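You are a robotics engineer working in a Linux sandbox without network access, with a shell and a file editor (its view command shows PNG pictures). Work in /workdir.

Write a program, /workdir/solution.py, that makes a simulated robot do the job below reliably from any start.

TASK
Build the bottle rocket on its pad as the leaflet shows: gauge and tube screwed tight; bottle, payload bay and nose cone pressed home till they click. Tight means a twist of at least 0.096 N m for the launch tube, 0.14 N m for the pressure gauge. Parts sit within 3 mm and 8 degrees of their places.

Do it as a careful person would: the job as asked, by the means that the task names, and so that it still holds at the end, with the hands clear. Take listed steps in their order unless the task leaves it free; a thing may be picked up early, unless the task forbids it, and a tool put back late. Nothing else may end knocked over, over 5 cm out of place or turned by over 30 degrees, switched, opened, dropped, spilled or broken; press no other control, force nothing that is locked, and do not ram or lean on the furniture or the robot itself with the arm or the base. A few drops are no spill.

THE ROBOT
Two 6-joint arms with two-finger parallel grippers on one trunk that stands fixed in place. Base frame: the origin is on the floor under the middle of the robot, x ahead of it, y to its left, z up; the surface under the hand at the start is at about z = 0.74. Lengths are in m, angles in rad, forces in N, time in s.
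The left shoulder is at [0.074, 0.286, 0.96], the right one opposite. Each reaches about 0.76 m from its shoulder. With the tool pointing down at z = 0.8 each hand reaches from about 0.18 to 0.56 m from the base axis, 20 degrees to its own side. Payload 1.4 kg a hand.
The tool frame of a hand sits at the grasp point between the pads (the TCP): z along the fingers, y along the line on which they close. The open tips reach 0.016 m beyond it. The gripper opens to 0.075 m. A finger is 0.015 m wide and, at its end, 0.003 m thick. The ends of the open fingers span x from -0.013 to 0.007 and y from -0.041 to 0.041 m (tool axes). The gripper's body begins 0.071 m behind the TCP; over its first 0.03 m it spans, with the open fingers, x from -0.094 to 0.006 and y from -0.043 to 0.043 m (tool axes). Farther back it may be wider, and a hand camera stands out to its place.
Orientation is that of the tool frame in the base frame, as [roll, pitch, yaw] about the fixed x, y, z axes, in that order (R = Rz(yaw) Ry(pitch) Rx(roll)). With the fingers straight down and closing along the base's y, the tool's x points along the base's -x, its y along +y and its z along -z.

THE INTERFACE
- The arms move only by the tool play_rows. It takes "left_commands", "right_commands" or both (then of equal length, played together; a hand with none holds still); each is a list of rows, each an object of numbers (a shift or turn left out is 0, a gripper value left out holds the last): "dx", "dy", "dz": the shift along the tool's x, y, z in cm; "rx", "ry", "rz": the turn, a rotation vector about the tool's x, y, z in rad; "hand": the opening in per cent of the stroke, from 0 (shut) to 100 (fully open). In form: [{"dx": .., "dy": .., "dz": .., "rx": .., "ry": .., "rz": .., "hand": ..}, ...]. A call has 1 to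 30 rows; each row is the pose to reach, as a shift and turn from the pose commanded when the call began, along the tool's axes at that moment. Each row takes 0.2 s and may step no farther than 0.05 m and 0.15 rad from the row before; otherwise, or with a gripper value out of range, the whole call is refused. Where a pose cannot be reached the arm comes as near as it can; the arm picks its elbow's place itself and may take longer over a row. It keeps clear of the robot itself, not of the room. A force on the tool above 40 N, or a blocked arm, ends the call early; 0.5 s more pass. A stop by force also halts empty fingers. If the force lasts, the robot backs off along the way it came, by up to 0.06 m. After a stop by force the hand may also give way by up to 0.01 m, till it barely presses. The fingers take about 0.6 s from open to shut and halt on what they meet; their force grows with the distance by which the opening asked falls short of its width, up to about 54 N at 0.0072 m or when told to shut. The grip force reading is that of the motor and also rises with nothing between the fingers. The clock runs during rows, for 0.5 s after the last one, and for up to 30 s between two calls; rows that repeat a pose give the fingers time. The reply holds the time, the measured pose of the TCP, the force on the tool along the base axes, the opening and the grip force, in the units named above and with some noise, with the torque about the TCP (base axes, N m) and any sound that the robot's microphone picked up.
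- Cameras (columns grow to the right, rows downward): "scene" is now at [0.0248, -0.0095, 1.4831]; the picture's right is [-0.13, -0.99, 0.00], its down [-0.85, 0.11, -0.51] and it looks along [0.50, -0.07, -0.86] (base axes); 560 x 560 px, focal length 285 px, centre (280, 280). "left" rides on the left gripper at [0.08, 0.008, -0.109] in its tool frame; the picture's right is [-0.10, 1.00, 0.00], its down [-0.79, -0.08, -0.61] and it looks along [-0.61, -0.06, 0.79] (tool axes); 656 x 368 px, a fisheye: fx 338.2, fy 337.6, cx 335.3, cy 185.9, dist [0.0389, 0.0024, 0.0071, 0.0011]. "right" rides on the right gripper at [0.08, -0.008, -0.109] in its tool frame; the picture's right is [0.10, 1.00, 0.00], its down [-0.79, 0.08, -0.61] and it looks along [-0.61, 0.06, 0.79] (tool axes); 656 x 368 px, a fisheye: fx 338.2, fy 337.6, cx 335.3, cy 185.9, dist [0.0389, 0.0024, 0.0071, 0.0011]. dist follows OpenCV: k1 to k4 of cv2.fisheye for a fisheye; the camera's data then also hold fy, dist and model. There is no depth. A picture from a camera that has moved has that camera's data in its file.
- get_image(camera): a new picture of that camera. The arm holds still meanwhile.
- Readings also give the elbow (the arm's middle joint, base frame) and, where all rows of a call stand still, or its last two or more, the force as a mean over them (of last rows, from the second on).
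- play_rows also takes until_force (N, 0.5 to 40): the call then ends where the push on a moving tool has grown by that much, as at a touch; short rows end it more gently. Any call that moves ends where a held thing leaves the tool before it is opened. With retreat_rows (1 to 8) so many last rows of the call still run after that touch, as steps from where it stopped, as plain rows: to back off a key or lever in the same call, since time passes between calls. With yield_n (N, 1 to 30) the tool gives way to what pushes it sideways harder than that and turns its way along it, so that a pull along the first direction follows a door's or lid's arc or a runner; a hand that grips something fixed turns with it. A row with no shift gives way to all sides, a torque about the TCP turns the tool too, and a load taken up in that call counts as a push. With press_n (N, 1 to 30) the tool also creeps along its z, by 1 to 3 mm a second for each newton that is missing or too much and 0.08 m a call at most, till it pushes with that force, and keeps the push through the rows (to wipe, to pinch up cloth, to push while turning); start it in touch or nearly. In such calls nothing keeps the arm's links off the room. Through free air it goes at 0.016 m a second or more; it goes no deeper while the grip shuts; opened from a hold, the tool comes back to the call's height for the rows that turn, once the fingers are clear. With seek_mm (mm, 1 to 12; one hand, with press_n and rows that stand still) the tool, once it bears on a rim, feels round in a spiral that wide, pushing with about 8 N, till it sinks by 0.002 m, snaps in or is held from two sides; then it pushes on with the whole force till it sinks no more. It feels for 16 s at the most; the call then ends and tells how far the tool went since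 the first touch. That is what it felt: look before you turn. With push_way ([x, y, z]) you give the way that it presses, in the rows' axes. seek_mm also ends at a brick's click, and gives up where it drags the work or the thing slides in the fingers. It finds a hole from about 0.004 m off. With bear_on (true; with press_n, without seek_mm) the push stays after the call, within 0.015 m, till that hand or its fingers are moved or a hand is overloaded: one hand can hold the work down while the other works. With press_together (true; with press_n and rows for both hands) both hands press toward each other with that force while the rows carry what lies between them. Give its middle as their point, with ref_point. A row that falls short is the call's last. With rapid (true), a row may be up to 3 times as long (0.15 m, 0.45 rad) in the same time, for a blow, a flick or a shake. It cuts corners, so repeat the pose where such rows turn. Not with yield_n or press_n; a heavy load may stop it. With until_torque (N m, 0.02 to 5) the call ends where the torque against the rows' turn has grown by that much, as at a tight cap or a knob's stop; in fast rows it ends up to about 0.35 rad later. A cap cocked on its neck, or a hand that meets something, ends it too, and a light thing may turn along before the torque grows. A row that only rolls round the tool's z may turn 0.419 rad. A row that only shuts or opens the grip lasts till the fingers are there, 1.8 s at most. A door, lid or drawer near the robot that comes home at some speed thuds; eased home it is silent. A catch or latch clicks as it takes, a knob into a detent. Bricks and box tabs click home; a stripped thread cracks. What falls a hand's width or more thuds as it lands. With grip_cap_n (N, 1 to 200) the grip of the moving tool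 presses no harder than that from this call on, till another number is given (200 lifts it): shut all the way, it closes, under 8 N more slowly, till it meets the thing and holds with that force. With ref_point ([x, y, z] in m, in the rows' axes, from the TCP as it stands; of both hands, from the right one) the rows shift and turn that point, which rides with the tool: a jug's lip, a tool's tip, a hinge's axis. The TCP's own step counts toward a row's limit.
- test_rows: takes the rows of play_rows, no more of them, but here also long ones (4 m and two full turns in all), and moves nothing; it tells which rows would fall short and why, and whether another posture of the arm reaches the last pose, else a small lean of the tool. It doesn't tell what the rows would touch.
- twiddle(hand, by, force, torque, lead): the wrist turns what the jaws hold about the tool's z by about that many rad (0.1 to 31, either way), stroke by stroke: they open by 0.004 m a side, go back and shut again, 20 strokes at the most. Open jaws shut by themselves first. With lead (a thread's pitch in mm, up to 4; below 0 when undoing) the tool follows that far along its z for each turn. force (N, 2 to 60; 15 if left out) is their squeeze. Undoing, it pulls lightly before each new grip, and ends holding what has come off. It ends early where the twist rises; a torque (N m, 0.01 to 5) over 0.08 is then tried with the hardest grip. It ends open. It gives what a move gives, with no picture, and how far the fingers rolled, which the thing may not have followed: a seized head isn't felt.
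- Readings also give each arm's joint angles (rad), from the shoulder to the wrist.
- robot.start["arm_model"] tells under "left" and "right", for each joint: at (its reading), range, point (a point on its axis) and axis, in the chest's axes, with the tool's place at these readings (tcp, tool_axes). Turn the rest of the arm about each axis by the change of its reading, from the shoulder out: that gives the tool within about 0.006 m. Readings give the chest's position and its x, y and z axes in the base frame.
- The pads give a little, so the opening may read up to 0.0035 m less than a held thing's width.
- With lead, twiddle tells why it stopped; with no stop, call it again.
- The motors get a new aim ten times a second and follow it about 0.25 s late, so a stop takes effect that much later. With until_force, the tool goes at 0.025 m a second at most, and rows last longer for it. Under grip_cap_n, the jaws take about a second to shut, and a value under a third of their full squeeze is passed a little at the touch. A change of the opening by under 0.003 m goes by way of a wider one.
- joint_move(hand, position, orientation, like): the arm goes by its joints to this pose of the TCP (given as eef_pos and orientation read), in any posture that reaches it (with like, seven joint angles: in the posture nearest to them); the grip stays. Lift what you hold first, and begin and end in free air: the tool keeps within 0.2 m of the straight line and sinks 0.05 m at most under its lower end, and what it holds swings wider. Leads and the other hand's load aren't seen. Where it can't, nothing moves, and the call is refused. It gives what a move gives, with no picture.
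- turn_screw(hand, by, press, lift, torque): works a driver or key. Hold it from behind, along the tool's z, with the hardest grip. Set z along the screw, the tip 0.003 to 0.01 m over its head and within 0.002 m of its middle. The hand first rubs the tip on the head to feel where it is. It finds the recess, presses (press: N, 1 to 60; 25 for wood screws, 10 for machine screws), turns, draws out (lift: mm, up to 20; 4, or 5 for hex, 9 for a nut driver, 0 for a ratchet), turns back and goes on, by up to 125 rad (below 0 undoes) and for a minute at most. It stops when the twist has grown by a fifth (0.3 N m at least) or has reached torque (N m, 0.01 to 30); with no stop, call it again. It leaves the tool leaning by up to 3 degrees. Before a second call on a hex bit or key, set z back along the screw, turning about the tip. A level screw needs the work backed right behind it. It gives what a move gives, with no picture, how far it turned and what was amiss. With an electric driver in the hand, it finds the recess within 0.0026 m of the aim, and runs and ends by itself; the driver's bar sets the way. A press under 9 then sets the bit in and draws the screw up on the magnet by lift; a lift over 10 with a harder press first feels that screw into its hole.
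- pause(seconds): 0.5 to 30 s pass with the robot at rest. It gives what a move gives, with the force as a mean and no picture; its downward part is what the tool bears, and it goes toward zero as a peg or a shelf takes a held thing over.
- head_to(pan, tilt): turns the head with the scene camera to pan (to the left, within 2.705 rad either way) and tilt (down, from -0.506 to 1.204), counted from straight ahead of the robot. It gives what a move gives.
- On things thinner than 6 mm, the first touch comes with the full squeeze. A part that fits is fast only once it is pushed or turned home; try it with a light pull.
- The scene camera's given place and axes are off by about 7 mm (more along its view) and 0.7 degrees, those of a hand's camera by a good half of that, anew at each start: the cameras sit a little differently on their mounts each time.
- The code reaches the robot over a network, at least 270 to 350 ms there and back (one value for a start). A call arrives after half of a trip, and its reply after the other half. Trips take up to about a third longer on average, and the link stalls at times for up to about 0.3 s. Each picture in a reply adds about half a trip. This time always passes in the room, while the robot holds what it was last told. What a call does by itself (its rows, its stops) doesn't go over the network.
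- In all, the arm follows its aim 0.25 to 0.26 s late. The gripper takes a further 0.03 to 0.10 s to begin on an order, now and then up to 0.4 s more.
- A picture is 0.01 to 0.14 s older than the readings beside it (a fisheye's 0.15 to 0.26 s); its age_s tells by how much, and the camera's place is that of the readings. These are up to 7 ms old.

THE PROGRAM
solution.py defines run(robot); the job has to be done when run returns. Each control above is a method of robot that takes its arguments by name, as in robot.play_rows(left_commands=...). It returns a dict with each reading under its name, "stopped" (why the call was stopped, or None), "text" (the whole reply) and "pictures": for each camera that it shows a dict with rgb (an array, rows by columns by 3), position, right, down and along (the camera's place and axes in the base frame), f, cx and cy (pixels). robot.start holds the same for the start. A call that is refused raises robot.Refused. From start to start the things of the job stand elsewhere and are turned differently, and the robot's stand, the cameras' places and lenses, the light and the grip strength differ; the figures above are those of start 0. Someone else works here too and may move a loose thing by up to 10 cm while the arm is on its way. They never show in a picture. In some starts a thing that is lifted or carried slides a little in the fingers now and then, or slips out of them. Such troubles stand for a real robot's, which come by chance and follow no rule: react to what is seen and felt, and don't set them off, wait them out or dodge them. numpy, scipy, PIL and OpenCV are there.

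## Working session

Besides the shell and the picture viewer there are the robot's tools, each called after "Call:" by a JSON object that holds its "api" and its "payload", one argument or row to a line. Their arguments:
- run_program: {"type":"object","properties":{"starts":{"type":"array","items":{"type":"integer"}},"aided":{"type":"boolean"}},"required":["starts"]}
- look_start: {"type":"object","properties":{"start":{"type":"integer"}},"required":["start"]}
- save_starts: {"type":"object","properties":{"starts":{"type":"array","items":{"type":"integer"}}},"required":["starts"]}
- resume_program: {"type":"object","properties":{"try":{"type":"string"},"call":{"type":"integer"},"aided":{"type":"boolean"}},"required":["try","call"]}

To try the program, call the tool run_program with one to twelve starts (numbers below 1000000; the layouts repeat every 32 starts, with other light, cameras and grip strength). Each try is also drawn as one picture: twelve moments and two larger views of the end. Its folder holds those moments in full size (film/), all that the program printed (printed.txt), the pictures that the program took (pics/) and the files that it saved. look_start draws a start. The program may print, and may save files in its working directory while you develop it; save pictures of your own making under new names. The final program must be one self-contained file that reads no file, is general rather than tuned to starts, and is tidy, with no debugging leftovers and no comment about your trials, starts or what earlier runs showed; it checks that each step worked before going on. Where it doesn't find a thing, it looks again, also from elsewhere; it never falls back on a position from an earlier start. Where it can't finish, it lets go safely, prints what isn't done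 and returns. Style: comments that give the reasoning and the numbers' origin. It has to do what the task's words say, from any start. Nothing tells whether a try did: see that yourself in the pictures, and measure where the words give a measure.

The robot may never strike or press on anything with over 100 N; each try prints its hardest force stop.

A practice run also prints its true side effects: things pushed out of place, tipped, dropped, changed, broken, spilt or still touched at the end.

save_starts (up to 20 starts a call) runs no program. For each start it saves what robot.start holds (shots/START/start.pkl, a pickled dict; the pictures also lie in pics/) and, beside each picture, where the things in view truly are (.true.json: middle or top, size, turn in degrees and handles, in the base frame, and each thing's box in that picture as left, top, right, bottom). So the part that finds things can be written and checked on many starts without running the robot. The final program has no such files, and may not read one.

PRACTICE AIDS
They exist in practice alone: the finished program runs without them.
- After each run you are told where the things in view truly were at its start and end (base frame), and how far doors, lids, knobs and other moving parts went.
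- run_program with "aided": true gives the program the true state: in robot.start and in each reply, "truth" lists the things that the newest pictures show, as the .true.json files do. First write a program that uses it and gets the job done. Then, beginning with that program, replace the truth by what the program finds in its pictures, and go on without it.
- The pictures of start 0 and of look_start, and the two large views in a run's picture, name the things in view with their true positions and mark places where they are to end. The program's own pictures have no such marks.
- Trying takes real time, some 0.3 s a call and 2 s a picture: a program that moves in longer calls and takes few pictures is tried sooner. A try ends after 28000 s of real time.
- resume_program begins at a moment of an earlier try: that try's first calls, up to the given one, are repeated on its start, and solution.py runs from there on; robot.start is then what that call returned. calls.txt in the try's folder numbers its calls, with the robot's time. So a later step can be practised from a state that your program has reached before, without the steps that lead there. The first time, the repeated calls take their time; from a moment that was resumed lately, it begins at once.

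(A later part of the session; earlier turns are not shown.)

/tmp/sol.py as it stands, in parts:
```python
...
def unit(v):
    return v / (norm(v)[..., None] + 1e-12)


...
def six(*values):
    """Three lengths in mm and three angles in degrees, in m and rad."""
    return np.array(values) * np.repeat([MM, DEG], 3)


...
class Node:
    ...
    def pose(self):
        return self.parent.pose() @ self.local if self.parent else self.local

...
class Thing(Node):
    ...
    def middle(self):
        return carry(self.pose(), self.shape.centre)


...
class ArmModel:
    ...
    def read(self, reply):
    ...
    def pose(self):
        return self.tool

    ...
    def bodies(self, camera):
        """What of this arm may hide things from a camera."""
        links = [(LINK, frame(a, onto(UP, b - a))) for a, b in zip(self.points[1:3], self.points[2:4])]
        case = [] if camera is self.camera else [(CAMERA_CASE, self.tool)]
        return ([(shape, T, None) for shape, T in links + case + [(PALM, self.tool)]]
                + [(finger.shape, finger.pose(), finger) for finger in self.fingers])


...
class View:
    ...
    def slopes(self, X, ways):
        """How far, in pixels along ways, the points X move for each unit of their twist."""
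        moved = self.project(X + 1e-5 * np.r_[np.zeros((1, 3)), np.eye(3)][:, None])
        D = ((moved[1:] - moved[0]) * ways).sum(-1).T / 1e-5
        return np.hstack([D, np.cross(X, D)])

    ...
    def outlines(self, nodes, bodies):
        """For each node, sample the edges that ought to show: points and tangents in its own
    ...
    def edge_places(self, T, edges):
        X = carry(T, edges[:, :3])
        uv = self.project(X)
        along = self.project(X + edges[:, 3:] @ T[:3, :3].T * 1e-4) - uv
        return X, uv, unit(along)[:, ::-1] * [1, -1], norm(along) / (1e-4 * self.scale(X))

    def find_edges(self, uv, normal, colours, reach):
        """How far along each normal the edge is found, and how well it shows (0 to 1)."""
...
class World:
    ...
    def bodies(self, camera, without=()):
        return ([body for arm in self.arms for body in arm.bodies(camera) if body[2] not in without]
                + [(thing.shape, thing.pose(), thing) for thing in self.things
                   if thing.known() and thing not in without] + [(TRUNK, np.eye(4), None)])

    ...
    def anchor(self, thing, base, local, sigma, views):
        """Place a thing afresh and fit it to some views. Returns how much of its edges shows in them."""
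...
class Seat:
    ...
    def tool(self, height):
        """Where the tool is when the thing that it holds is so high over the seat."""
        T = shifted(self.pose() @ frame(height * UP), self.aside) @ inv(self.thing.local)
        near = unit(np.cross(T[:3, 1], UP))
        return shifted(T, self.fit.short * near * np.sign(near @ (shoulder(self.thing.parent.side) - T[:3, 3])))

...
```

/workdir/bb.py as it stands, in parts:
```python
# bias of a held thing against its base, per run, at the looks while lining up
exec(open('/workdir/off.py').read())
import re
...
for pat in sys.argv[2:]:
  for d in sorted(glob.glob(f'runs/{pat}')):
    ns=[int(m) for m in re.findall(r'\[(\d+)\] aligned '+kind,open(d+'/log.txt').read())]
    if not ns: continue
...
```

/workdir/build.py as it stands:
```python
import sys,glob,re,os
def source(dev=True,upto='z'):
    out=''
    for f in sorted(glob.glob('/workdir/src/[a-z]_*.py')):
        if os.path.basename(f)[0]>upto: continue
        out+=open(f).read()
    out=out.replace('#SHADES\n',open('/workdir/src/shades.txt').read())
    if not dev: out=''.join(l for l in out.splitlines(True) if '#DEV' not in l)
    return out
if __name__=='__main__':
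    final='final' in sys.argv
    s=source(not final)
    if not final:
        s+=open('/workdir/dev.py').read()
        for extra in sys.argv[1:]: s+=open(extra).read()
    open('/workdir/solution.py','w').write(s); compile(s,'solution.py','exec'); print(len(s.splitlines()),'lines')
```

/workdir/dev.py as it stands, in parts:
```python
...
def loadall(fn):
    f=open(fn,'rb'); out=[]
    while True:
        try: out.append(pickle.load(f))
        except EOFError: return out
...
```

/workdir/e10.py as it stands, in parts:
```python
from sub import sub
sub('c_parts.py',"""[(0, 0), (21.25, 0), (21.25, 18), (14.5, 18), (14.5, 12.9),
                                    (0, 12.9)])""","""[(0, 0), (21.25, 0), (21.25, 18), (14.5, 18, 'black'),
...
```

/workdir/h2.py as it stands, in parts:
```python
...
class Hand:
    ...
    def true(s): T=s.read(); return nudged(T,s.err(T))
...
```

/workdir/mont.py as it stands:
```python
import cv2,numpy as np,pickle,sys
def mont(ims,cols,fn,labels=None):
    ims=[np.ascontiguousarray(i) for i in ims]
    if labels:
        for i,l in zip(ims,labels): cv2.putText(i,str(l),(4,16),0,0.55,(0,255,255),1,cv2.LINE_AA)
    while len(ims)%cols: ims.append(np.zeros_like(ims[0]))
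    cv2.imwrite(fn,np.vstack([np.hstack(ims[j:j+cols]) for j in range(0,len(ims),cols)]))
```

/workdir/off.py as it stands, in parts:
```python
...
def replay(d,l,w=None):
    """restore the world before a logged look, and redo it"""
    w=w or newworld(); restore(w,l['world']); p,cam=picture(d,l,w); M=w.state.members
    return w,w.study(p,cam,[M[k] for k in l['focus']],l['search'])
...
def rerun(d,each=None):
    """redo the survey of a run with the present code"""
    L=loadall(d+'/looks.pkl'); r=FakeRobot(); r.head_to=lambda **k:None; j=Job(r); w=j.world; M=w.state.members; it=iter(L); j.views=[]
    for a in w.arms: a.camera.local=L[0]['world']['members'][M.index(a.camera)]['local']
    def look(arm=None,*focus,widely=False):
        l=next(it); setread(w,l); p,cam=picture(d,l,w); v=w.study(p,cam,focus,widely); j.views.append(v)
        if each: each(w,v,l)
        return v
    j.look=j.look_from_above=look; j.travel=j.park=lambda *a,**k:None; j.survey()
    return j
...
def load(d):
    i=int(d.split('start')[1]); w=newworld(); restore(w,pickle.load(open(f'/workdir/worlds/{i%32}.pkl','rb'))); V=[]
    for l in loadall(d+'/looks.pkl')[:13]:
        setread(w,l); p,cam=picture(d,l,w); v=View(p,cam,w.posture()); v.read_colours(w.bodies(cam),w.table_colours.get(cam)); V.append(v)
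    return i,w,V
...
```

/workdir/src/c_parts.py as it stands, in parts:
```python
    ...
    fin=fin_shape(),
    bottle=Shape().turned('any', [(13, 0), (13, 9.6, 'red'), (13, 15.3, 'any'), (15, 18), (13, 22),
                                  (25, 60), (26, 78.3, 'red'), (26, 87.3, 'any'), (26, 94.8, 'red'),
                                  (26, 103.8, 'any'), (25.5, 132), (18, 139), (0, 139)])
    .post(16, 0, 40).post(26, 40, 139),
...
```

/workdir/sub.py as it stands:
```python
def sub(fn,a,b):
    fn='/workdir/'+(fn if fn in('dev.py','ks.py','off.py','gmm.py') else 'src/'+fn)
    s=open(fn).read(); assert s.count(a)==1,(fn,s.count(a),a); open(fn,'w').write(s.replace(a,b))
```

```bash
cd /workdir && export OMP_NUM_THREADS=1 OPENBLAS_NUM_THREADS=1; python3 - <<'EOF'
import json,glob
for t in json.load(open(glob.glob('/workdir/shots/0/pics/*scene.true.json')[0])):
    if 'bottle' in str(t.get('name')): print(t)
EOF
cat > bc.py <<'EOF'
exec(open('/workdir/off.py').read())
import re
Z=np.array([9.6,15.3,78.3,87.3,94.8,103.8]); rows=[]
H=np.zeros((9,9)); g=np.zeros(9)
for pat in sys.argv[1:]:
  for d in sorted(glob.glob(f'runs/{pat}')):
    ns=[int(m) for m in re.findall(r'\[(\d+)\] aligned bottle',open(d+'/log.txt').read())]
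    if not ns: continue
    L={l['n']:l for l in loadall(d+'/looks.pkl')}; n=ns[0]
    if n+2 not in L or n+1 not in L: continue
    for k in (1,2):
        w,v=replay(d,L[n+k]); x=w.parts['bottle']
        for _ in range(2): w.anchor(x,x.parent,x.local,six(4,2,4,2,5,2),[v])
        e,c,side=v.outlines([x],w.bodies(v.camera))[x]
        if len(e)<30: continue
        T=x.pose(); X,uv,nor,_=v.edge_places(T,e); miss,q=v.find_edges(uv,nor,c,3)
        ring=abs(e[:,5])<.5; iz=np.argmin(abs(e[:,2:3]*1e3-Z),1)
        S=v.slopes(X,nor); dz=S[:,:3]@T[:3,2]*1e-3; dr=(S[:,:3]*(unit(e[:,:3]*[1,1,0])@T[:3,:3].T)).sum(1)*1e-3
        s=f'{d[5:]:14s} {"hold" if k==1 else "help"} tilt {math.degrees(math.acos(-x.parent.tool[2,2])):.0f} '
        for i in range(6):
            m=ring&(iz==i)&(q>.3); s+=f' z{i} {np.median(miss[m]/dz[m]):5.1f}' if m.sum()>2 else f' z{i}     -'
        for nm,m0 in (('rn',iz<2),('r1',(iz==2)|(iz==3)),('r2',iz>3)):
            for sg in (-1,1):
                m=~ring&m0&(q>.2)&(np.sign((X-x.middle())@v.camera.pose()[:3,0])==sg); s+=f' {nm}{"LR"[sg>0]} {np.median(miss[m]/dr[m]):5.1f}' if m.sum()>0 else f' {nm}{"LR"[sg>0]}     -'
        print(s,flush=True)
EOF
python3 bc.py '038*' '034*' | sort -k2,2 -k4,4
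```

```text
034_start66    help tilt 30  z0   1.8 z1  -0.4 z2  -0.2 z3  -0.2 z4   0.3 z5   0.4 rnL   0.4 rnR   1.0 r1L  -0.5 r1R  -0.1 r2L  -0.5 r2R  -0.3
034_start53    help tilt 32  z0   1.9 z1   0.0 z2  -1.0 z3   0.0 z4   0.1 z5   0.3 rnL   0.4 rnR   1.0 r1L  -0.1 r1R  -0.0 r2L  -0.1 r2R  -0.1
034_start54    help tilt 32  z0   2.4 z1   0.2 z2  -0.5 z3  -0.2 z4   0.6 z5   0.1 rnL  -0.0 rnR   0.7 r1L  -0.3 r1R  -0.2 r2L  -0.3 r2R  -0.4
034_start74    help tilt 32  z0   0.6 z1  -0.6 z2  -0.4 z3  -0.0 z4   0.0 z5   0.4 rnL  -0.1 rnR   0.3 r1L  -0.2 r1R  -0.1 r2L  -0.4 r2R  -0.3
034_start76    help tilt 32  z0   1.9 z1  -0.1 z2  -0.2 z3  -0.2 z4   0.3 z5   0.1 rnL   0.7 rnR   0.8 r1L  -0.1 r1R  -0.3 r2L  -0.3 r2R  -0.1
034_start51    help tilt 49  z0   2.6 z1  -0.1 z2  -0.1 z3  -0.2 z4   0.2 z5   0.1 rnL  -0.0 rnR   0.6 r1L  -1.1 r1R  -0.4 r2L  -0.7 r2R  -0.4
034_start66    hold tilt 30  z0   2.6 z1   0.0 z2  -0.5 z3  -0.3 z4   0.0 z5   0.3 rnL     - rnR     - r1L  -0.4 r1R  -0.5 r2L  -0.2 r2R  -0.4
034_start53    hold tilt 32  z0     - z1     - z2  -0.1 z3  -0.4 z4   0.2 z5   0.3 rnL     - rnR     - r1L  -0.3 r1R  -0.3 r2L  -0.0 r2R   0.1
034_start54    hold tilt 32  z0     - z1     - z2  -0.2 z3  -0.2 z4   0.1 z5   0.4 rnL     - rnR     - r1L  -0.5 r1R  -0.2 r2L   0.1 r2R   0.4
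034_start74    hold tilt 32  z0     - z1     - z2  -0.1 z3  -0.3 z4   0.0 z5   0.2 rnL     - rnR     - r1L  -0.3 r1R  -0.2 r2L  -0.2 r2R  -0.0
034_start76    hold tilt 32  z0     - z1     - z2  -0.1 z3  -0.2 z4   0.1 z5   0.2 rnL     - rnR     - r1L  -0.4 r1R  -0.1 r2L   0.2 r2R  -0.1
034_start51    hold tilt 49  z0     - z1     - z2   0.1 z3  -0.1 z4   0.2 z5   0.0 rnL     - rnR     - r1L  -1.2 r1R  -1.0 r2L  -0.9 r2R  -1.1
038_start112   help tilt 32  z0   1.3 z1  -0.2 z2  -0.3 z3  -0.1 z4   0.3 z5   0.2 rnL   0.5 rnR   1.1 r1L  -0.5 r1R  -0.6 r2L  -0.5 r2R  -0.8
038_start121   help tilt 32  z0   1.9 z1   0.0 z2  -1.4 z3  -0.1 z4   0.2 z5   0.2 rnL  -0.2 rnR   0.7 r1L  -0.1 r1R  -0.2 r2L  -0.1 r2R  -0.1
038_start114   help tilt 34  z0   1.8 z1  -0.0 z2  -1.2 z3  -0.1 z4   0.3 z5   0.2 rnL  -0.1 rnR   0.8 r1L   0.0 r1R   0.0 r2L  -0.0 r2R  -0.1
038_start122   help tilt 49  z0   1.8 z1   0.1 z2  -0.8 z3  -0.0 z4   0.2 z5   0.1 rnL   0.1 rnR   1.1 r1L  -0.0 r1R  -0.0 r2L  -0.0 r2R  -0.1
038_start127   help tilt 50  z0   2.1 z1  -0.1 z2  -1.5 z3   0.1 z4   0.9 z5   0.8 rnL   0.1 rnR   0.7 r1L     - r1R  -0.1 r2L     - r2R  -0.1
038_start111   help tilt 59  z0   2.0 z1   0.1 z2  -1.0 z3  -0.2 z4   0.3 z5   0.2 rnL  -0.1 rnR   0.6 r1L  -0.0 r1R  -0.0 r2L  -0.1 r2R  -0.2
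038_start126   help tilt 60  z0   1.6 z1  -0.1 z2  -0.8 z3   0.3 z4  -0.0 z5   0.5 rnL   0.1 rnR   0.4 r1L   0.0 r1R  -0.1 r2L  -0.2 r2R  -0.0
038_start113   help tilt 71  z0   2.0 z1   0.2 z2  -0.6 z3  -0.2 z4   0.0 z5   0.1 rnL   0.0 rnR   1.3 r1L  -0.0 r1R   0.0 r2L   0.1 r2R     -
038_start112   hold tilt 32  z0     - z1     - z2  -0.1 z3  -0.1 z4   0.1 z5   0.3 rnL     - rnR     - r1L  -0.3 r1R  -0.2 r2L  -0.1 r2R   0.1
038_start121   hold tilt 32  z0     - z1     - z2  -0.0 z3  -0.2 z4   0.1 z5   0.3 rnL     - rnR     - r1L  -0.3 r1R  -0.2 r2L  -0.1 r2R  -0.0
038_start114   hold tilt 34  z0     - z1     - z2  -0.2 z3  -0.2 z4   0.0 z5   0.3 rnL     - rnR     - r1L  -0.3 r1R  -0.4 r2L   0.1 r2R  -0.1
038_start122   hold tilt 49  z0     - z1     - z2   0.0 z3  -0.2 z4   0.2 z5   0.0 rnL     - rnR     - r1L  -0.3 r1R  -1.1 r2L  -0.6 r2R  -1.0
038_start127   hold tilt 50  z0     - z1     - z2  -0.0 z3   0.0 z4   0.1 z5   0.0 rnL     - rnR     - r1L  -1.0 r1R  -0.5 r2L   0.2 r2R     -
038_start111   hold tilt 59  z0     - z1     - z2  -0.0 z3  -0.1 z4   0.3 z5  -0.0 rnL     - rnR     - r1L  -0.2 r1R  -0.2 r2L  -0.4 r2R  -0.3
038_start126   hold tilt 60  z0     - z1     - z2  -0.0 z3  -0.2 z4   0.1 z5  -0.0 rnL     - rnR     - r1L  -1.1 r1R  -0.2 r2L  -0.7 r2R  -0.2
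038_start113   hold tilt 71  z0     - z1     - z2   0.0 z3  -0.3 z4   0.3 z5   0.0 rnL     - rnR     - r1L  -0.7 r1R  -0.4 r2L  -0.7 r2R  -0.0Traceback (most recent call last):
  File "<stdin>", line 3, in <module>
AttributeError: 'str' object has no attribute 'get'
```

```bash
cd /workdir && export OMP_NUM_THREADS=1 OPENBLAS_NUM_THREADS=1; python3 - <<'EOF'
from sub import sub
sub('c_parts.py','''[(13, 0), (13, 9.6, 'red'), (13, 15.3, 'any'), (15, 18), (13, 22),
                                  (25, 60), (26, 78.3, 'red'), (26, 87.3, 'any'), (26, 94.8, 'red'),
                                  (26, 103.8, 'any'), (25.5, 132), (18, 139), (0, 139)])''','''[(13, 0), (13.4, 12.3, 'red'), (13.4, 16.3, 'any'), (15, 18), (13, 22),
                                  (25, 60), (26, 78.9, 'red'), (26, 88, 'any'), (26, 96.1, 'red'),
                                  (26, 105.2, 'any'), (25.5, 132), (18, 139), (0, 139)])''')
EOF
sed -i 's/Z=np.array(\[9.6,15.3,78.3,87.3,94.8,103.8\])/Z=np.array([12.3,16.3,78.9,88,96.1,105.2])/' bc.py; sed -i "s/for _ in range(2): w.anchor/for _ in range(3): w.anchor/" bc.py; (python3 bc.py '038*' '034*' | sort -k2,2 -k4,4 > /tmp/bc.txt &  python3 bb.py bottle '038*' '034*'; wait; cat /tmp/bc.txt)
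```

```text
038_start111   tries  8 l tilt 59 both [-0.3  0.3  0.2] | hold [-1.4  1.  -0.6] lean [0.  0.1 s55 | help [-0.4  0.7  0.7] lean [ 0.5 -1.2  s60
038_start112   tries 10 l tilt 32 both [-1.1  0.3 -0.1] | hold [ 1.4  0.4 -3. ] lean [-0.6 -0.1  s62 | help [-0.9  0.4 -0. ] lean [-1.  -0.3  s75
038_start113   tries  1 l tilt 71 both [-0.6 -0.  -0.6] | hold [ 1.8 -0.4 -1. ] lean [-0.2 -0.1  s50 | help [-0.2  0.6 -0.5] lean [-0.6 -0.6  s49
038_start114   tries  5 l tilt 34 both [0.9 1.3 0.6] | hold [1.2 1.2 0.1] lean [-2.3  0.   s60 | help [1.  1.4 0.6] lean [-2.6 -0.8  s69
038_start121   tries  2 l tilt 32 both [-0.3  0.6  0.8] | hold [ 0.9  0.3 -0.9] lean [-1.1 -0.1  s69 | help [0.2 0.9 0.7] lean [-1.7 -0.6  s57
038_start122   tries  1 l tilt 49 both [-0.2 -0.8  0.5] | hold [ 0.1 -1.1  0.5] lean [-0.6  0.3  s45 | help [-0.3 -0.4  0.6] lean [ 1.4 -0.8  s56
038_start126   tries  1 l tilt 60 both [-1.5  1.  -0.2] | hold [ 0.3  1.7 -1.4] lean [-0.6 -0.4  s55 | help [-1.3  1.2  0. ] lean [-0.1 -1.1  s54
038_start127   tries  1 l tilt 50 both [-1.3  1.9  0.3] | hold [-0.5  2.  -0.5] lean [-0.8  0.5  s52 | help [-1.1  1.9  0.3] lean [-0.  0. s34
034_start51    tries  1 l tilt 49 both [ 0.5 -0.8  0.4] | hold [ 1.2 -0.8  1.4] lean [-0.2  0.1  s46 | help [ 0.3 -0.5  0.6] lean [ 1.8 -0.8  s64
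034_start53    tries  1 l tilt 32 both [0.  0.4 0.6] | hold [ 1.6  0.4 -0.9] lean [-0.9 -0.4  s60 | help [0.3 0.6 0.5] lean [-1.4 -0.7  s55
034_start54    tries  1 l tilt 32 both [ 0.  -1.2  0.5] | hold [ 2.3 -1.3 -2.6] lean [-0.   0.7  s59 | help [ 0.5 -0.9  0.7] lean [-1.6  0.3  s46
034_start66    tries  1 l tilt 30 both [0.4 0.9 0.9] | hold [0.8 1.  0.1] lean [-0.3 -0.6  s67 | help [0.7 1.  0.7] lean [ 0.1 -1.1  s71
034_start74    tries  8 l tilt 32 both [-0.9 -0.3  0.5] | hold [ 0.9 -0.1 -1.3] lean [-0.6 -0.3  s59 | help [-1.6 -0.3 -0.1] lean [-1.  0. s66
034_start76    tries  7 l tilt 32 both [-1.   0.1  0.3] | hold [ 0.7  0.3 -1.1] lean [-1.  -0.2  s58 | help [-1.2  0.1 -0.3] lean [-1.  -0.8  s72
034_start66    help tilt 30  z0   0.2 z1  -0.3 z2  -0.1 z3   0.1 z4   0.0 z5  -0.0 rnL     - rnR   0.3 r1L   0.0 r1R   0.1 r2L   0.1 r2R   0.2
034_start53    help tilt 32  z0   0.2 z1  -0.1 z2  -0.9 z3   0.1 z4  -0.2 z5   0.1 rnL   0.8 rnR   0.7 r1L   0.1 r1R   0.2 r2L   0.1 r2R   0.3
034_start54    help tilt 32  z0   0.5 z1   0.0 z2  -0.3 z3  -0.0 z4   0.3 z5  -0.1 rnL   0.5 rnR   0.4 r1L   0.1 r1R   0.1 r2L   0.1 r2R  -0.0
034_start74    help tilt 32  z0   0.1 z1  -0.0 z2  -0.1 z3  -0.0 z4  -0.0 z5   0.1 rnL     - rnR   0.1 r1L   0.1 r1R   0.3 r2L  -0.1 r2R   0.1
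034_start76    help tilt 32  z0   0.2 z1  -0.1 z2  -0.0 z3   0.0 z4   0.0 z5   0.0 rnL   0.7 rnR   0.5 r1L   0.2 r1R   0.3 r2L   0.1 r2R  -0.3
034_start51    help tilt 49  z0   0.6 z1  -0.1 z2  -0.0 z3  -0.1 z4   0.0 z5  -0.0 rnL     - rnR   0.0 r1L  -0.4 r1R  -0.1 r2L   0.0 r2R   0.0
034_start66    hold tilt 30  z0   0.6 z1  -0.4 z2  -0.2 z3   0.0 z4  -0.1 z5   0.2 rnL     - rnR     - r1L  -0.2 r1R  -0.2 r2L  -0.1 r2R  -0.2
034_start53    hold tilt 32  z0     - z1     - z2  -0.0 z3  -0.0 z4  -0.0 z5   0.2 rnL     - rnR     - r1L  -0.2 r1R  -0.2 r2L   0.0 r2R   0.1
034_start54    hold tilt 32  z0     - z1     - z2  -0.1 z3   0.1 z4  -0.0 z5   0.4 rnL     - rnR     - r1L  -0.3 r1R  -0.2 r2L   0.1 r2R   0.4
034_start74    hold tilt 32  z0     - z1     - z2  -0.1 z3  -0.0 z4  -0.1 z5   0.1 rnL     - rnR     - r1L  -0.0 r1R  -0.1 r2L  -0.1 r2R  -0.0
034_start76    hold tilt 32  z0     - z1     - z2  -0.1 z3   0.1 z4  -0.1 z5   0.2 rnL     - rnR     - r1L  -0.3 r1R  -0.1 r2L   0.3 r2R  -0.1
034_start51    hold tilt 49  z0     - z1     - z2   0.0 z3  -0.1 z4  -0.0 z5   0.1 rnL     - rnR     - r1L  -0.6 r1R  -0.6 r2L  -0.3 r2R  -0.6
038_start112   help tilt 32  z0  -0.0 z1   0.2 z2  -0.1 z3  -0.1 z4   0.1 z5  -0.0 rnL     - rnR   0.3 r1L  -0.1 r1R  -0.5 r2L  -0.1 r2R  -0.2
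038_start121   help tilt 32  z0   0.3 z1  -0.1 z2  -1.2 z3   0.0 z4  -0.1 z5  -0.0 rnL   0.7 rnR   0.8 r1L   0.2 r1R   0.1 r2L   0.2 r2R   0.2
038_start114   help tilt 34  z0   0.1 z1  -0.1 z2  -1.0 z3   0.0 z4   0.0 z5  -0.1 rnL   0.6 rnR   0.7 r1L   0.2 r1R   0.4 r2L   0.3 r2R   0.3
038_start122   help tilt 49  z0   0.1 z1   0.0 z2  -0.6 z3   0.1 z4  -0.2 z5  -0.0 rnL   0.8 rnR   0.7 r1L   0.3 r1R   0.3 r2L   0.3 r2R   0.3
038_start127   help tilt 50  z0   0.2 z1  -0.4 z2  -1.5 z3  -0.0 z4   0.2 z5  -0.0 rnL   1.0 rnR   0.5 r1L     - r1R   0.1 r2L     - r2R   0.1
038_start111   help tilt 59  z0   0.2 z1  -0.1 z2  -0.7 z3   0.0 z4   0.1 z5  -0.0 rnL   0.9 rnR   0.7 r1L   0.2 r1R   0.3 r2L   0.2 r2R   0.1
038_start126   help tilt 60  z0   0.0 z1  -0.1 z2  -0.4 z3   0.5 z4  -0.1 z5   0.1 rnL   1.0 rnR   0.5 r1L   0.2 r1R   0.1 r2L   0.0 r2R   0.0
038_start113   help tilt 71  z0   0.2 z1  -0.1 z2  -0.4 z3  -0.0 z4  -0.0 z5  -0.1 rnL   0.6 rnR   0.8 r1L   0.2 r1R   0.5 r2L   0.3 r2R     -
038_start112   hold tilt 32  z0     - z1     - z2  -0.0 z3   0.1 z4  -0.1 z5   0.2 rnL     - rnR     - r1L  -0.1 r1R  -0.1 r2L  -0.0 r2R   0.1
038_start121   hold tilt 32  z0     - z1     - z2  -0.0 z3   0.0 z4  -0.0 z5   0.2 rnL     - rnR     - r1L  -0.2 r1R  -0.1 r2L  -0.2 r2R  -0.0
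038_start114   hold tilt 34  z0     - z1     - z2  -0.2 z3   0.0 z4  -0.1 z5   0.2 rnL     - rnR     - r1L  -0.3 r1R  -0.3 r2L   0.0 r2R  -0.0
038_start122   hold tilt 49  z0     - z1     - z2  -0.0 z3  -0.1 z4  -0.0 z5   0.2 rnL     - rnR     - r1L  -0.6 r1R  -0.5 r2L  -0.4 r2R  -0.3
038_start127   hold tilt 50  z0     - z1     - z2  -0.1 z3   0.1 z4  -0.0 z5   0.1 rnL     - rnR     - r1L  -0.2 r1R  -0.3 r2L  -0.3 r2R  -0.5
038_start111   hold tilt 59  z0     - z1     - z2  -0.0 z3   0.0 z4   0.0 z5  -0.0 rnL     - rnR     - r1L  -0.4 r1R  -0.2 r2L  -0.1 r2R  -0.2
038_start126   hold tilt 60  z0     - z1     - z2  -0.0 z3   0.0 z4  -0.0 z5   0.0 rnL     - rnR     - r1L  -0.0 r1R  -0.1 r2L  -0.4 r2R   0.0
038_start113   hold tilt 71  z0     - z1     - z2   0.0 z3  -0.1 z4   0.1 z5   0.0 rnL     - rnR     - r1L  -0.2 r1R  -0.5 r2L  -0.3 r2R  -0.7
```

```bash
cd /workdir && export OMP_NUM_THREADS=1 OPENBLAS_NUM_THREADS=1; grep -n -A4 "bottle=Shape" src/c_parts.py; grep -n "needed = UNSEEN" src/l_hands.py; grep -n "enumerate(posts" src/k_scout.py; python3 - <<'EOF'
from sub import sub
sub('c_parts.py','''[(13, 0), (13.4, 12.3, 'red'), (13.4, 16.3, 'any'), (15, 18), (13, 22),
                                  (25, 60), (26, 78.9, 'red'), (26, 88, 'any'), (26, 96.1, 'red'),
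                                  (26, 105.2, 'any'), (25.5, 132), (18, 139), (0, 139)])''','''[(13, 0), (13.9, 12.8, 'red'), (13.9, 16.5, 'any'), (15, 18), (13, 22),
                                  (25, 60), (26, 79.2, 'red'), (26, 88.3, 'any'), (26, 96.4, 'red'),
                                  (26, 105.6, 'any'), (25.5, 132), (18, 139), (0, 139)])''')
EOF
python3 bb.py bottle '038*' '034*'
```

```text
84:    bottle=Shape().turned('any', [(13, 0), (13.4, 12.3, 'red'), (13.4, 16.3, 'any'), (15, 18), (13, 22),
85-                                  (25, 60), (26, 78.9, 'red'), (26, 88, 'any'), (26, 96.1, 'red'),
86-                                  (26, 105.2, 'any'), (25.5, 132), (18, 139), (0, 139)])
87-    .post(16, 0, 40).post(26, 40, 139),
88-    bay=Shape().turned('white', [(0, 22), (26.9, 22), (26.9, 0), (30.2, 0), (30.2, 24), (26.2, 24),
72:        needed = UNSEEN if thing.parent else 0.2 - 0.1 * min(self.world.setbacks, 3)
127:        for count, (arm, T) in enumerate(posts, 1):
038_start111   tries  8 l tilt 59 both [-0.3  0.4 -0. ] | hold [-1.   1.1 -1. ] lean [0.  0.1 s53 | help [-0.4  0.7  0.5] lean [ 0.5 -1.4  s57
038_start112   tries 10 l tilt 32 both [-1.   0.4 -0.2] | hold [ 1.5  0.4 -3.3] lean [-0.7 -0.   s62 | help [-1.1  0.5 -0.3] lean [-1.  -0.3  s73
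038_start113   tries  1 l tilt 71 both [-0.6 -0.  -0.7] | hold [ 2.  -0.4 -1.3] lean [-0.2 -0.1  s52 | help [-0.2  0.6 -0.6] lean [-0.5 -0.8  s48
038_start114   tries  5 l tilt 34 both [0.9 1.3 0.4] | hold [ 1.3  1.2 -0.3] lean [-2.4  0.   s61 | help [1.  1.5 0.4] lean [-2.6 -1.   s68
038_start121   tries  2 l tilt 32 both [-0.3  0.6  0.6] | hold [ 1.1  0.2 -1.3] lean [-1.2 -0.2  s69 | help [0.2 0.9 0.6] lean [-1.7 -0.9  s57
038_start122   tries  1 l tilt 49 both [-0.1 -0.8  0.5] | hold [ 0.6 -0.9 -0. ] lean [-0.5  0.1  s46 | help [-0.3 -0.4  0.4] lean [ 1.3 -0.9  s55
038_start126   tries  1 l tilt 60 both [-1.5  1.1 -0.4] | hold [ 0.7  1.8 -1.8] lean [-0.6 -0.4  s55 | help [-1.3  1.4 -0.2] lean [-0.3 -0.9  s54
038_start127   tries  1 l tilt 50 both [-1.1  1.9  0.2] | hold [-0.4  2.  -0.9] lean [-0.8  0.5  s53 | help [-1.   2.   0.1] lean [-0.3 -0.1  s35
034_start51    tries  1 l tilt 49 both [ 0.4 -0.7  0.4] | hold [ 1.4 -0.7  1. ] lean [-0.  0. s47 | help [ 0.2 -0.4  0.5] lean [ 1.9 -1.2  s64
034_start53    tries  1 l tilt 32 both [-0.   0.4  0.5] | hold [ 1.8  0.4 -1.4] lean [-0.9 -0.4  s60 | help [0.3 0.7 0.3] lean [-1.3 -0.8  s52
034_start54    tries  1 l tilt 32 both [ 0.  -1.2  0.4] | hold [ 2.4 -1.2 -3.1] lean [-0.1  0.6  s60 | help [ 0.5 -0.8  0.4] lean [-1.6  0.2  s45
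034_start66    tries  1 l tilt 30 both [0.5 0.9 0.8] | hold [ 0.9  1.  -0.1] lean [-0.5 -0.6  s69 | help [0.8 1.  0.7] lean [ 0.2 -1.5  s73
034_start74    tries  8 l tilt 32 both [-0.9 -0.3  0.3] | hold [ 1.  -0.1 -1.5] lean [-0.8 -0.3  s59 | help [-1.7 -0.2 -0.3] lean [-0.8 -0.1  s62
034_start76    tries  7 l tilt 32 both [-0.9  0.1  0.1] | hold [ 0.8  0.3 -1.3] lean [-1.1 -0.2  s56 | help [-1.4  0.2 -0.5] lean [-1.  -0.9  s70
```

```bash
cd /workdir && export OMP_NUM_THREADS=1 OPENBLAS_NUM_THREADS=1; awk '/=== fin/{p=1} /=== bottle/{p=0} p' runs/038_start111/log.txt | grep -v "^\[[0-9]*\]   to" | cut -c1-150 | awk 'NR>=1' | grep -v "look l.*can nan" | head -120
```

```text
[534] === fin
[534] leg 3.1 right tilt 20 goal
[537] look r | fin 1.05 e[-0.5 -3.4  0.2] t0/0
[543] look r | fin 0.89 e[-0.4 -3.3  0.2] t0/0
[545] gap 3.4
[547] look r | fin 0.95 e[ 0.8 -2.7  0.8] t1/1
[547] leg 2.8 right tilt 20 goal
[549] look r | can 0.85 e[ 2.9 -2.8  0.6] t0/0 | fin 0.98 e[ 3.  -3.6  0.9] t1/1
[551] helper worth 2.9 far 0.2
[552] aligned fin aside [0. 0. 0.]
[553] look r | can 0.88 e[ 3.  -2.9  0.6] t0/0 | fin 0.93 e[ 2.7 -3.4  1.8] t0/0
[554] look l | can 0.78 e[ 3.3 -3.   0.7] t0/0 | fin 0.98 e[ 3.2 -3.5  1. ] t0/0
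[557] look r | can 0.83 e[ 3.4 -3.   0.7] t0/0 | fin 0.95 e[ 3.4 -5.2 -0.1] t0/0
[558] look l | can 0.87 e[ 3.4 -3.   0.8] t0/0 | fin 1.08 e[ 3.4 -5.1  0.5] t0/0
[580] look l | fin 1.28 e[ 2.8 -3.4  0.4] t1/1
[581] look r | fin 1.21 e[ 2.8 -3.9 -0.1] t0/1
[581] home? fin [0.1 0.3 0.2] lean 0.4 score 1.28
[581] mark
[581] === fin
[581] leg 3.2 right tilt 20 goal
[584] look r | fin 1.35 e[ 0.8 -2.7  0.3] t0/0
[589] look r | fin 1.15 e[ 0.8 -2.6  0.3] t0/0
[591] gap 3.4
[593] look r | fin 0.93 e[ 2.3 -3.2  0.3] t1/0
[593] leg 2.5 right tilt 20 goal
[595] look r | can 0.92 e[ 3.5 -3.7  0.9] t0/0 | fin 0.94 e[ 3.4 -3.2  0.2] t1/1
[597] helper worth 2.7 far 0.25
[598] aligned fin aside [0. 0. 0.]
[599] look r | can 0.91 e[ 3.5 -3.7  0.9] t0/0 | fin 1.08 e[ 3.6 -3.5  1.7] t1/1
[600] look l | can 0.92 e[ 3.5 -3.7  0.8] t0/0 | fin 1.04 e[ 3.7 -3.5  1.6] t1/1
[603] look r | can 0.93 e[ 3.5 -3.7  0.8] t0/0 | fin 1.06 e[ 3.  -3.4  0.4] t1/0
[604] look l | can 0.94 e[ 3.5 -3.7  0.8] t0/0 | fin 0.96 e[ 3.  -3.4  0.6] t1/0
[617] aligned fin aside [-0.3  0.3  0. ]
[618] look r | can 0.90 e[ 3.6 -3.7  0.8] t0/0 | fin 1.04 e[ 3.8 -3.   1.1] t0/0
[619] look l | can 0.94 e[ 3.6 -3.6  0.7] t0/0 | fin 0.99 e[ 3.6 -3.   1.1] t0/0
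[622] look r | can 0.92 e[ 3.6 -3.6  0.7] t0/0 | fin 1.05 e[ 4.  -3.8  0.6] t0/0
[623] look l | can 0.96 e[ 3.6 -3.6  0.7] t0/0 | fin 1.02 e[ 3.8 -3.8  0.7] t0/0
[637] aligned fin aside [ 0.1 -0.6  0. ]
[638] look r | can 0.93 e[ 3.7 -3.7  0.7] t0/0 | fin 1.10 e[ 3.5 -3.7  1.3] t1/0
[639] look l | can 0.95 e[ 3.6 -3.7  0.7] t0/0 | fin 0.98 e[ 3.3 -3.7  1.4] t1/0
[642] look r | can 0.94 e[ 3.6 -3.7  0.7] t0/0 | fin 1.04 e[ 3.6 -3.8  1.3] t1/0
[643] look l | can 0.95 e[ 3.6 -3.7  0.7] t0/0 | fin 0.99 e[ 3.6 -3.8  1.4] t1/0
[657] aligned fin aside [0.5 0.6 0. ]
[658] look r | can 0.93 e[ 3.5 -3.6  0.6] t1/0 | fin 1.06 e[ 3.  -3.1  1.1] t1/0
[659] look l | can 0.95 e[ 3.4 -3.5  0.7] t1/0 | fin 0.98 e[ 3.1 -3.   1.1] t0/0
[662] look r | can 0.94 e[ 3.4 -3.6  0.6] t1/0 | fin 1.03 e[ 2.6 -3.3  0.8] t1/0
[663] look l | can 0.95 e[ 3.4 -3.6  0.7] t1/0 | fin 0.97 e[ 2.6 -3.3  0.9] t1/0
[678] aligned fin aside [-0.9 -0.2  0. ]
[679] look r | can 0.95 e[ 3.6 -3.8  0.6] t0/0 | fin 1.06 e[ 3.4 -3.   0.9] t1/1
[680] look l | can 0.95 e[ 3.4 -3.7  0.6] t0/0 | fin 1.02 e[ 3.1 -3.   1.1] t1/1
[683] look r | can 0.92 e[ 3.5 -3.7  0.7] t0/0 | fin 1.03 e[ 3.1 -3.9  1.4] t1/1
[684] look l | can 0.95 e[ 3.4 -3.7  0.7] t0/0 | fin 1.09 e[ 3.1 -3.9  1.4] t1/1
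[698] aligned fin aside [ 0.8 -0.5  0. ]
[699] look r | can 0.94 e[ 3.6 -3.7  0.7] t0/0 | fin 1.06 e[ 3.2 -3.7  0.7] t1/0
[700] look l | can 0.95 e[ 3.4 -3.7  0.7] t0/0 | fin 1.09 e[ 2.9 -2.8  1. ] t0/0
[703] look r | can 0.93 e[ 3.4 -3.7  0.7] t0/0 | fin 1.01 e[ 2.7 -3.3  0.8] t0/0
[704] look l | can 0.95 e[ 3.4 -3.7  0.7] t0/0 | fin 1.11 e[ 2.7 -3.3  0.9] t0/0
[714] aligned fin aside [-0.3  1.1  0. ]
[715] look r | can 0.94 e[ 3.7 -3.7  0.7] t0/0 | fin 1.03 e[ 2.6 -3.3  0.9] t1/0
[716] look l | can 0.95 e[ 3.4 -3.7  0.8] t0/0 | fin 0.98 e[ 2.3 -3.4  1. ] t1/0
[719] look r | can 0.92 e[ 3.4 -3.7  0.8] t0/0 | fin 1.01 e[ 1.8 -3.   1.1] t1/1
[720] look l | can 0.95 e[ 3.4 -3.7  0.8] t0/0 | fin 0.94 e[ 2.1 -2.9  2. ] t0/1
[734] aligned fin aside [-0.5 -1.1  0. ]
[735] look r | can 0.95 e[ 3.6 -3.8  0.8] t0/0 | fin 1.06 e[ 2.8 -3.1  1.5] t1/0
[736] look l | can 0.95 e[ 3.3 -3.8  0.9] t0/0 | fin 1.07 e[ 2.9 -3.1  1.3] t0/0
[739] look r | can 0.90 e[ 3.3 -3.8  0.9] t0/0 | fin 1.06 e[ 3.1 -3.6  0.6] t1/0
[740] look l | can 0.95 e[ 3.3 -3.8  0.9] t0/0 | fin 0.96 e[ 2.8 -3.7  1. ] t1/0
[753] aligned fin aside [1.2 0.4 0. ]
[754] look r | can 0.94 e[ 3.4 -3.8  0.9] t0/0 | fin 1.05 e[ 2.7 -2.9  0.5] t0/1
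[755] look l | can 0.95 e[ 3.3 -3.8  0.9] t0/0 | fin 1.00 e[ 2.6 -2.9  0.8] t0/1
[758] look r | can 0.94 e[ 3.3 -3.8  0.9] t0/0 | fin 1.01 e[ 2. -3.  1.] t0/0
[759] look l | can 0.95 e[ 3.3 -3.8  0.9] t0/0 | fin 0.97 e[ 2.2 -3.   1. ] t0/0
[769] aligned fin aside [-1.2  0.5  0. ]
[770] look r | can 0.93 e[ 3.4 -3.8  0.9] t0/0 | fin 1.06 e[ 3.  -3.2  1.1] t1/0
[771] look l | can 0.94 e[ 3.2 -3.8  1. ] t0/0 | fin 1.06 e[ 2.8 -3.2  1.4] t0/0
[774] look r | can 0.92 e[ 3.3 -3.8  1. ] t0/0 | fin 1.01 e[ 2.8 -3.   1.6] t1/0
[775] look l | can 0.94 e[ 3.2 -3.8  1. ] t0/0 | fin 0.97 e[ 3.  -3.   1.6] t1/0
[788] aligned fin aside [ 0.6 -1.3  0. ]
[789] look r | can 0.95 e[ 3.4 -3.7  1. ] t0/0 | fin 1.06 e[ 2.8 -3.9  1.4] t0/1
[790] look l | can 0.94 e[ 3.2 -3.7  1.1] t0/0 | fin 0.99 e[ 2.4 -3.9  1.6] t1/1
[793] look r | can 0.93 e[ 3.2 -3.7  1. ] t0/0 | fin 1.05 e[ 2.9 -4.2  0.6] t1/0
[794] look l | can 0.95 e[ 3.2 -3.7  1.1] t0/0 | fin 0.98 e[ 2.8 -4.2  0.8] t0/0
[808] aligned fin aside [0.4 1.4 0. ]
[809] look r | can 0.94 e[ 3.4 -3.9  1.1] t0/0 | fin 1.05 e[ 3.6 -3.   1.3] t1/0
[810] look l | can 0.96 e[ 3.3 -3.8  1.1] t0/0 | fin 1.01 e[ 3.4 -3.   1.3] t1/0
[813] look r | can 0.91 e[ 3.3 -3.8  1. ] t0/0 | fin 1.01 e[ 2.3 -2.7  1.4] t1/1
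[814] look l | can 0.95 e[ 3.3 -3.8  1. ] t0/0 | fin 0.96 e[ 2.5 -2.6  1.5] t0/1
[824] TROUBLE the fin does not go in
[827] look r | fin 1.01 e[ 2.7 -3.6  1.1] t1/0
[828] look l | fin 0.97 e[ 2.6 -3.6  1.4] t1/0
[828] === fin
[828] leg 2.5 right tilt 20 goal
[831] look r | can 0.93 e[ 3.3 -3.8  1.1] t0/0 | fin 1.01 e[ 3.5 -3.6  1.1] t1/1
[833] helper worth 2.7 far 0.25
[834] aligned fin aside [0. 0. 0.]
[835] look r | can 0.95 e[ 3.3 -3.8  1.1] t0/0 | fin 1.07 e[ 3.  -3.7  1.6] t1/1
[836] look l | can 0.90 e[ 3.4 -3.7  1. ] t0/0 | fin 1.01 e[ 3.1 -3.6  1.5] t1/1
[839] look r | can 0.88 e[ 3.4 -3.8  1. ] t0/0 | fin 1.00 e[ 3.7 -3.6  0.3] t1/1
[840] look l | can 0.96 e[ 3.4 -3.7  1. ] t0/0 | fin 1.04 e[ 3.6 -3.5  0.4] t1/1
[863] look l | fin 1.40 e[ 2.9 -2.7 -0.1] t1/1
[864] look r | fin 1.05 e[ 3.  -3.1 -0. ] t1/1
[864] home? fin [-0.4  0.3  0.3] lean 1.0 score 1.40
[864] mark
[864] === fin
[864] leg 4.4 right tilt 20 goal
[864] turn can 81 False
[867] look r | can 0.92 e[ 3.3 -3.7  1. ] t0/0
[874] look r | can 0.94 e[ 3.3 -3.8  1. ] t0/0
[878] gap 59.1
[884] look r | can 0.93 e[ 3.4 -4.4  1.4] t0/0
[884] home? can [0.5 0.3 0.6] lean 0.6 score 0.93
[884] leg 3.1 right tilt 20 goal
[886] look r | fin 0.93 e[ 2.5 -3.4  0.2] t0/0
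[894] look r | fin 0.89 e[ 2.5 -3.4  0.2] t0/0
[898] gap 3.4
[900] look r | fin 0.99 e[ 1.  -3.6  0.3] t0/0
[900] leg 2.5 right tilt 20 goal
[902] look r | can 0.94 e[ 3.3 -3.9  0.8] t0/0 | fin 1.09 e[ 3.  -2.5  1.6] t1/0
[904] helper worth 2.7 far 0.25
[905] aligned fin aside [0. 0. 0.]
```

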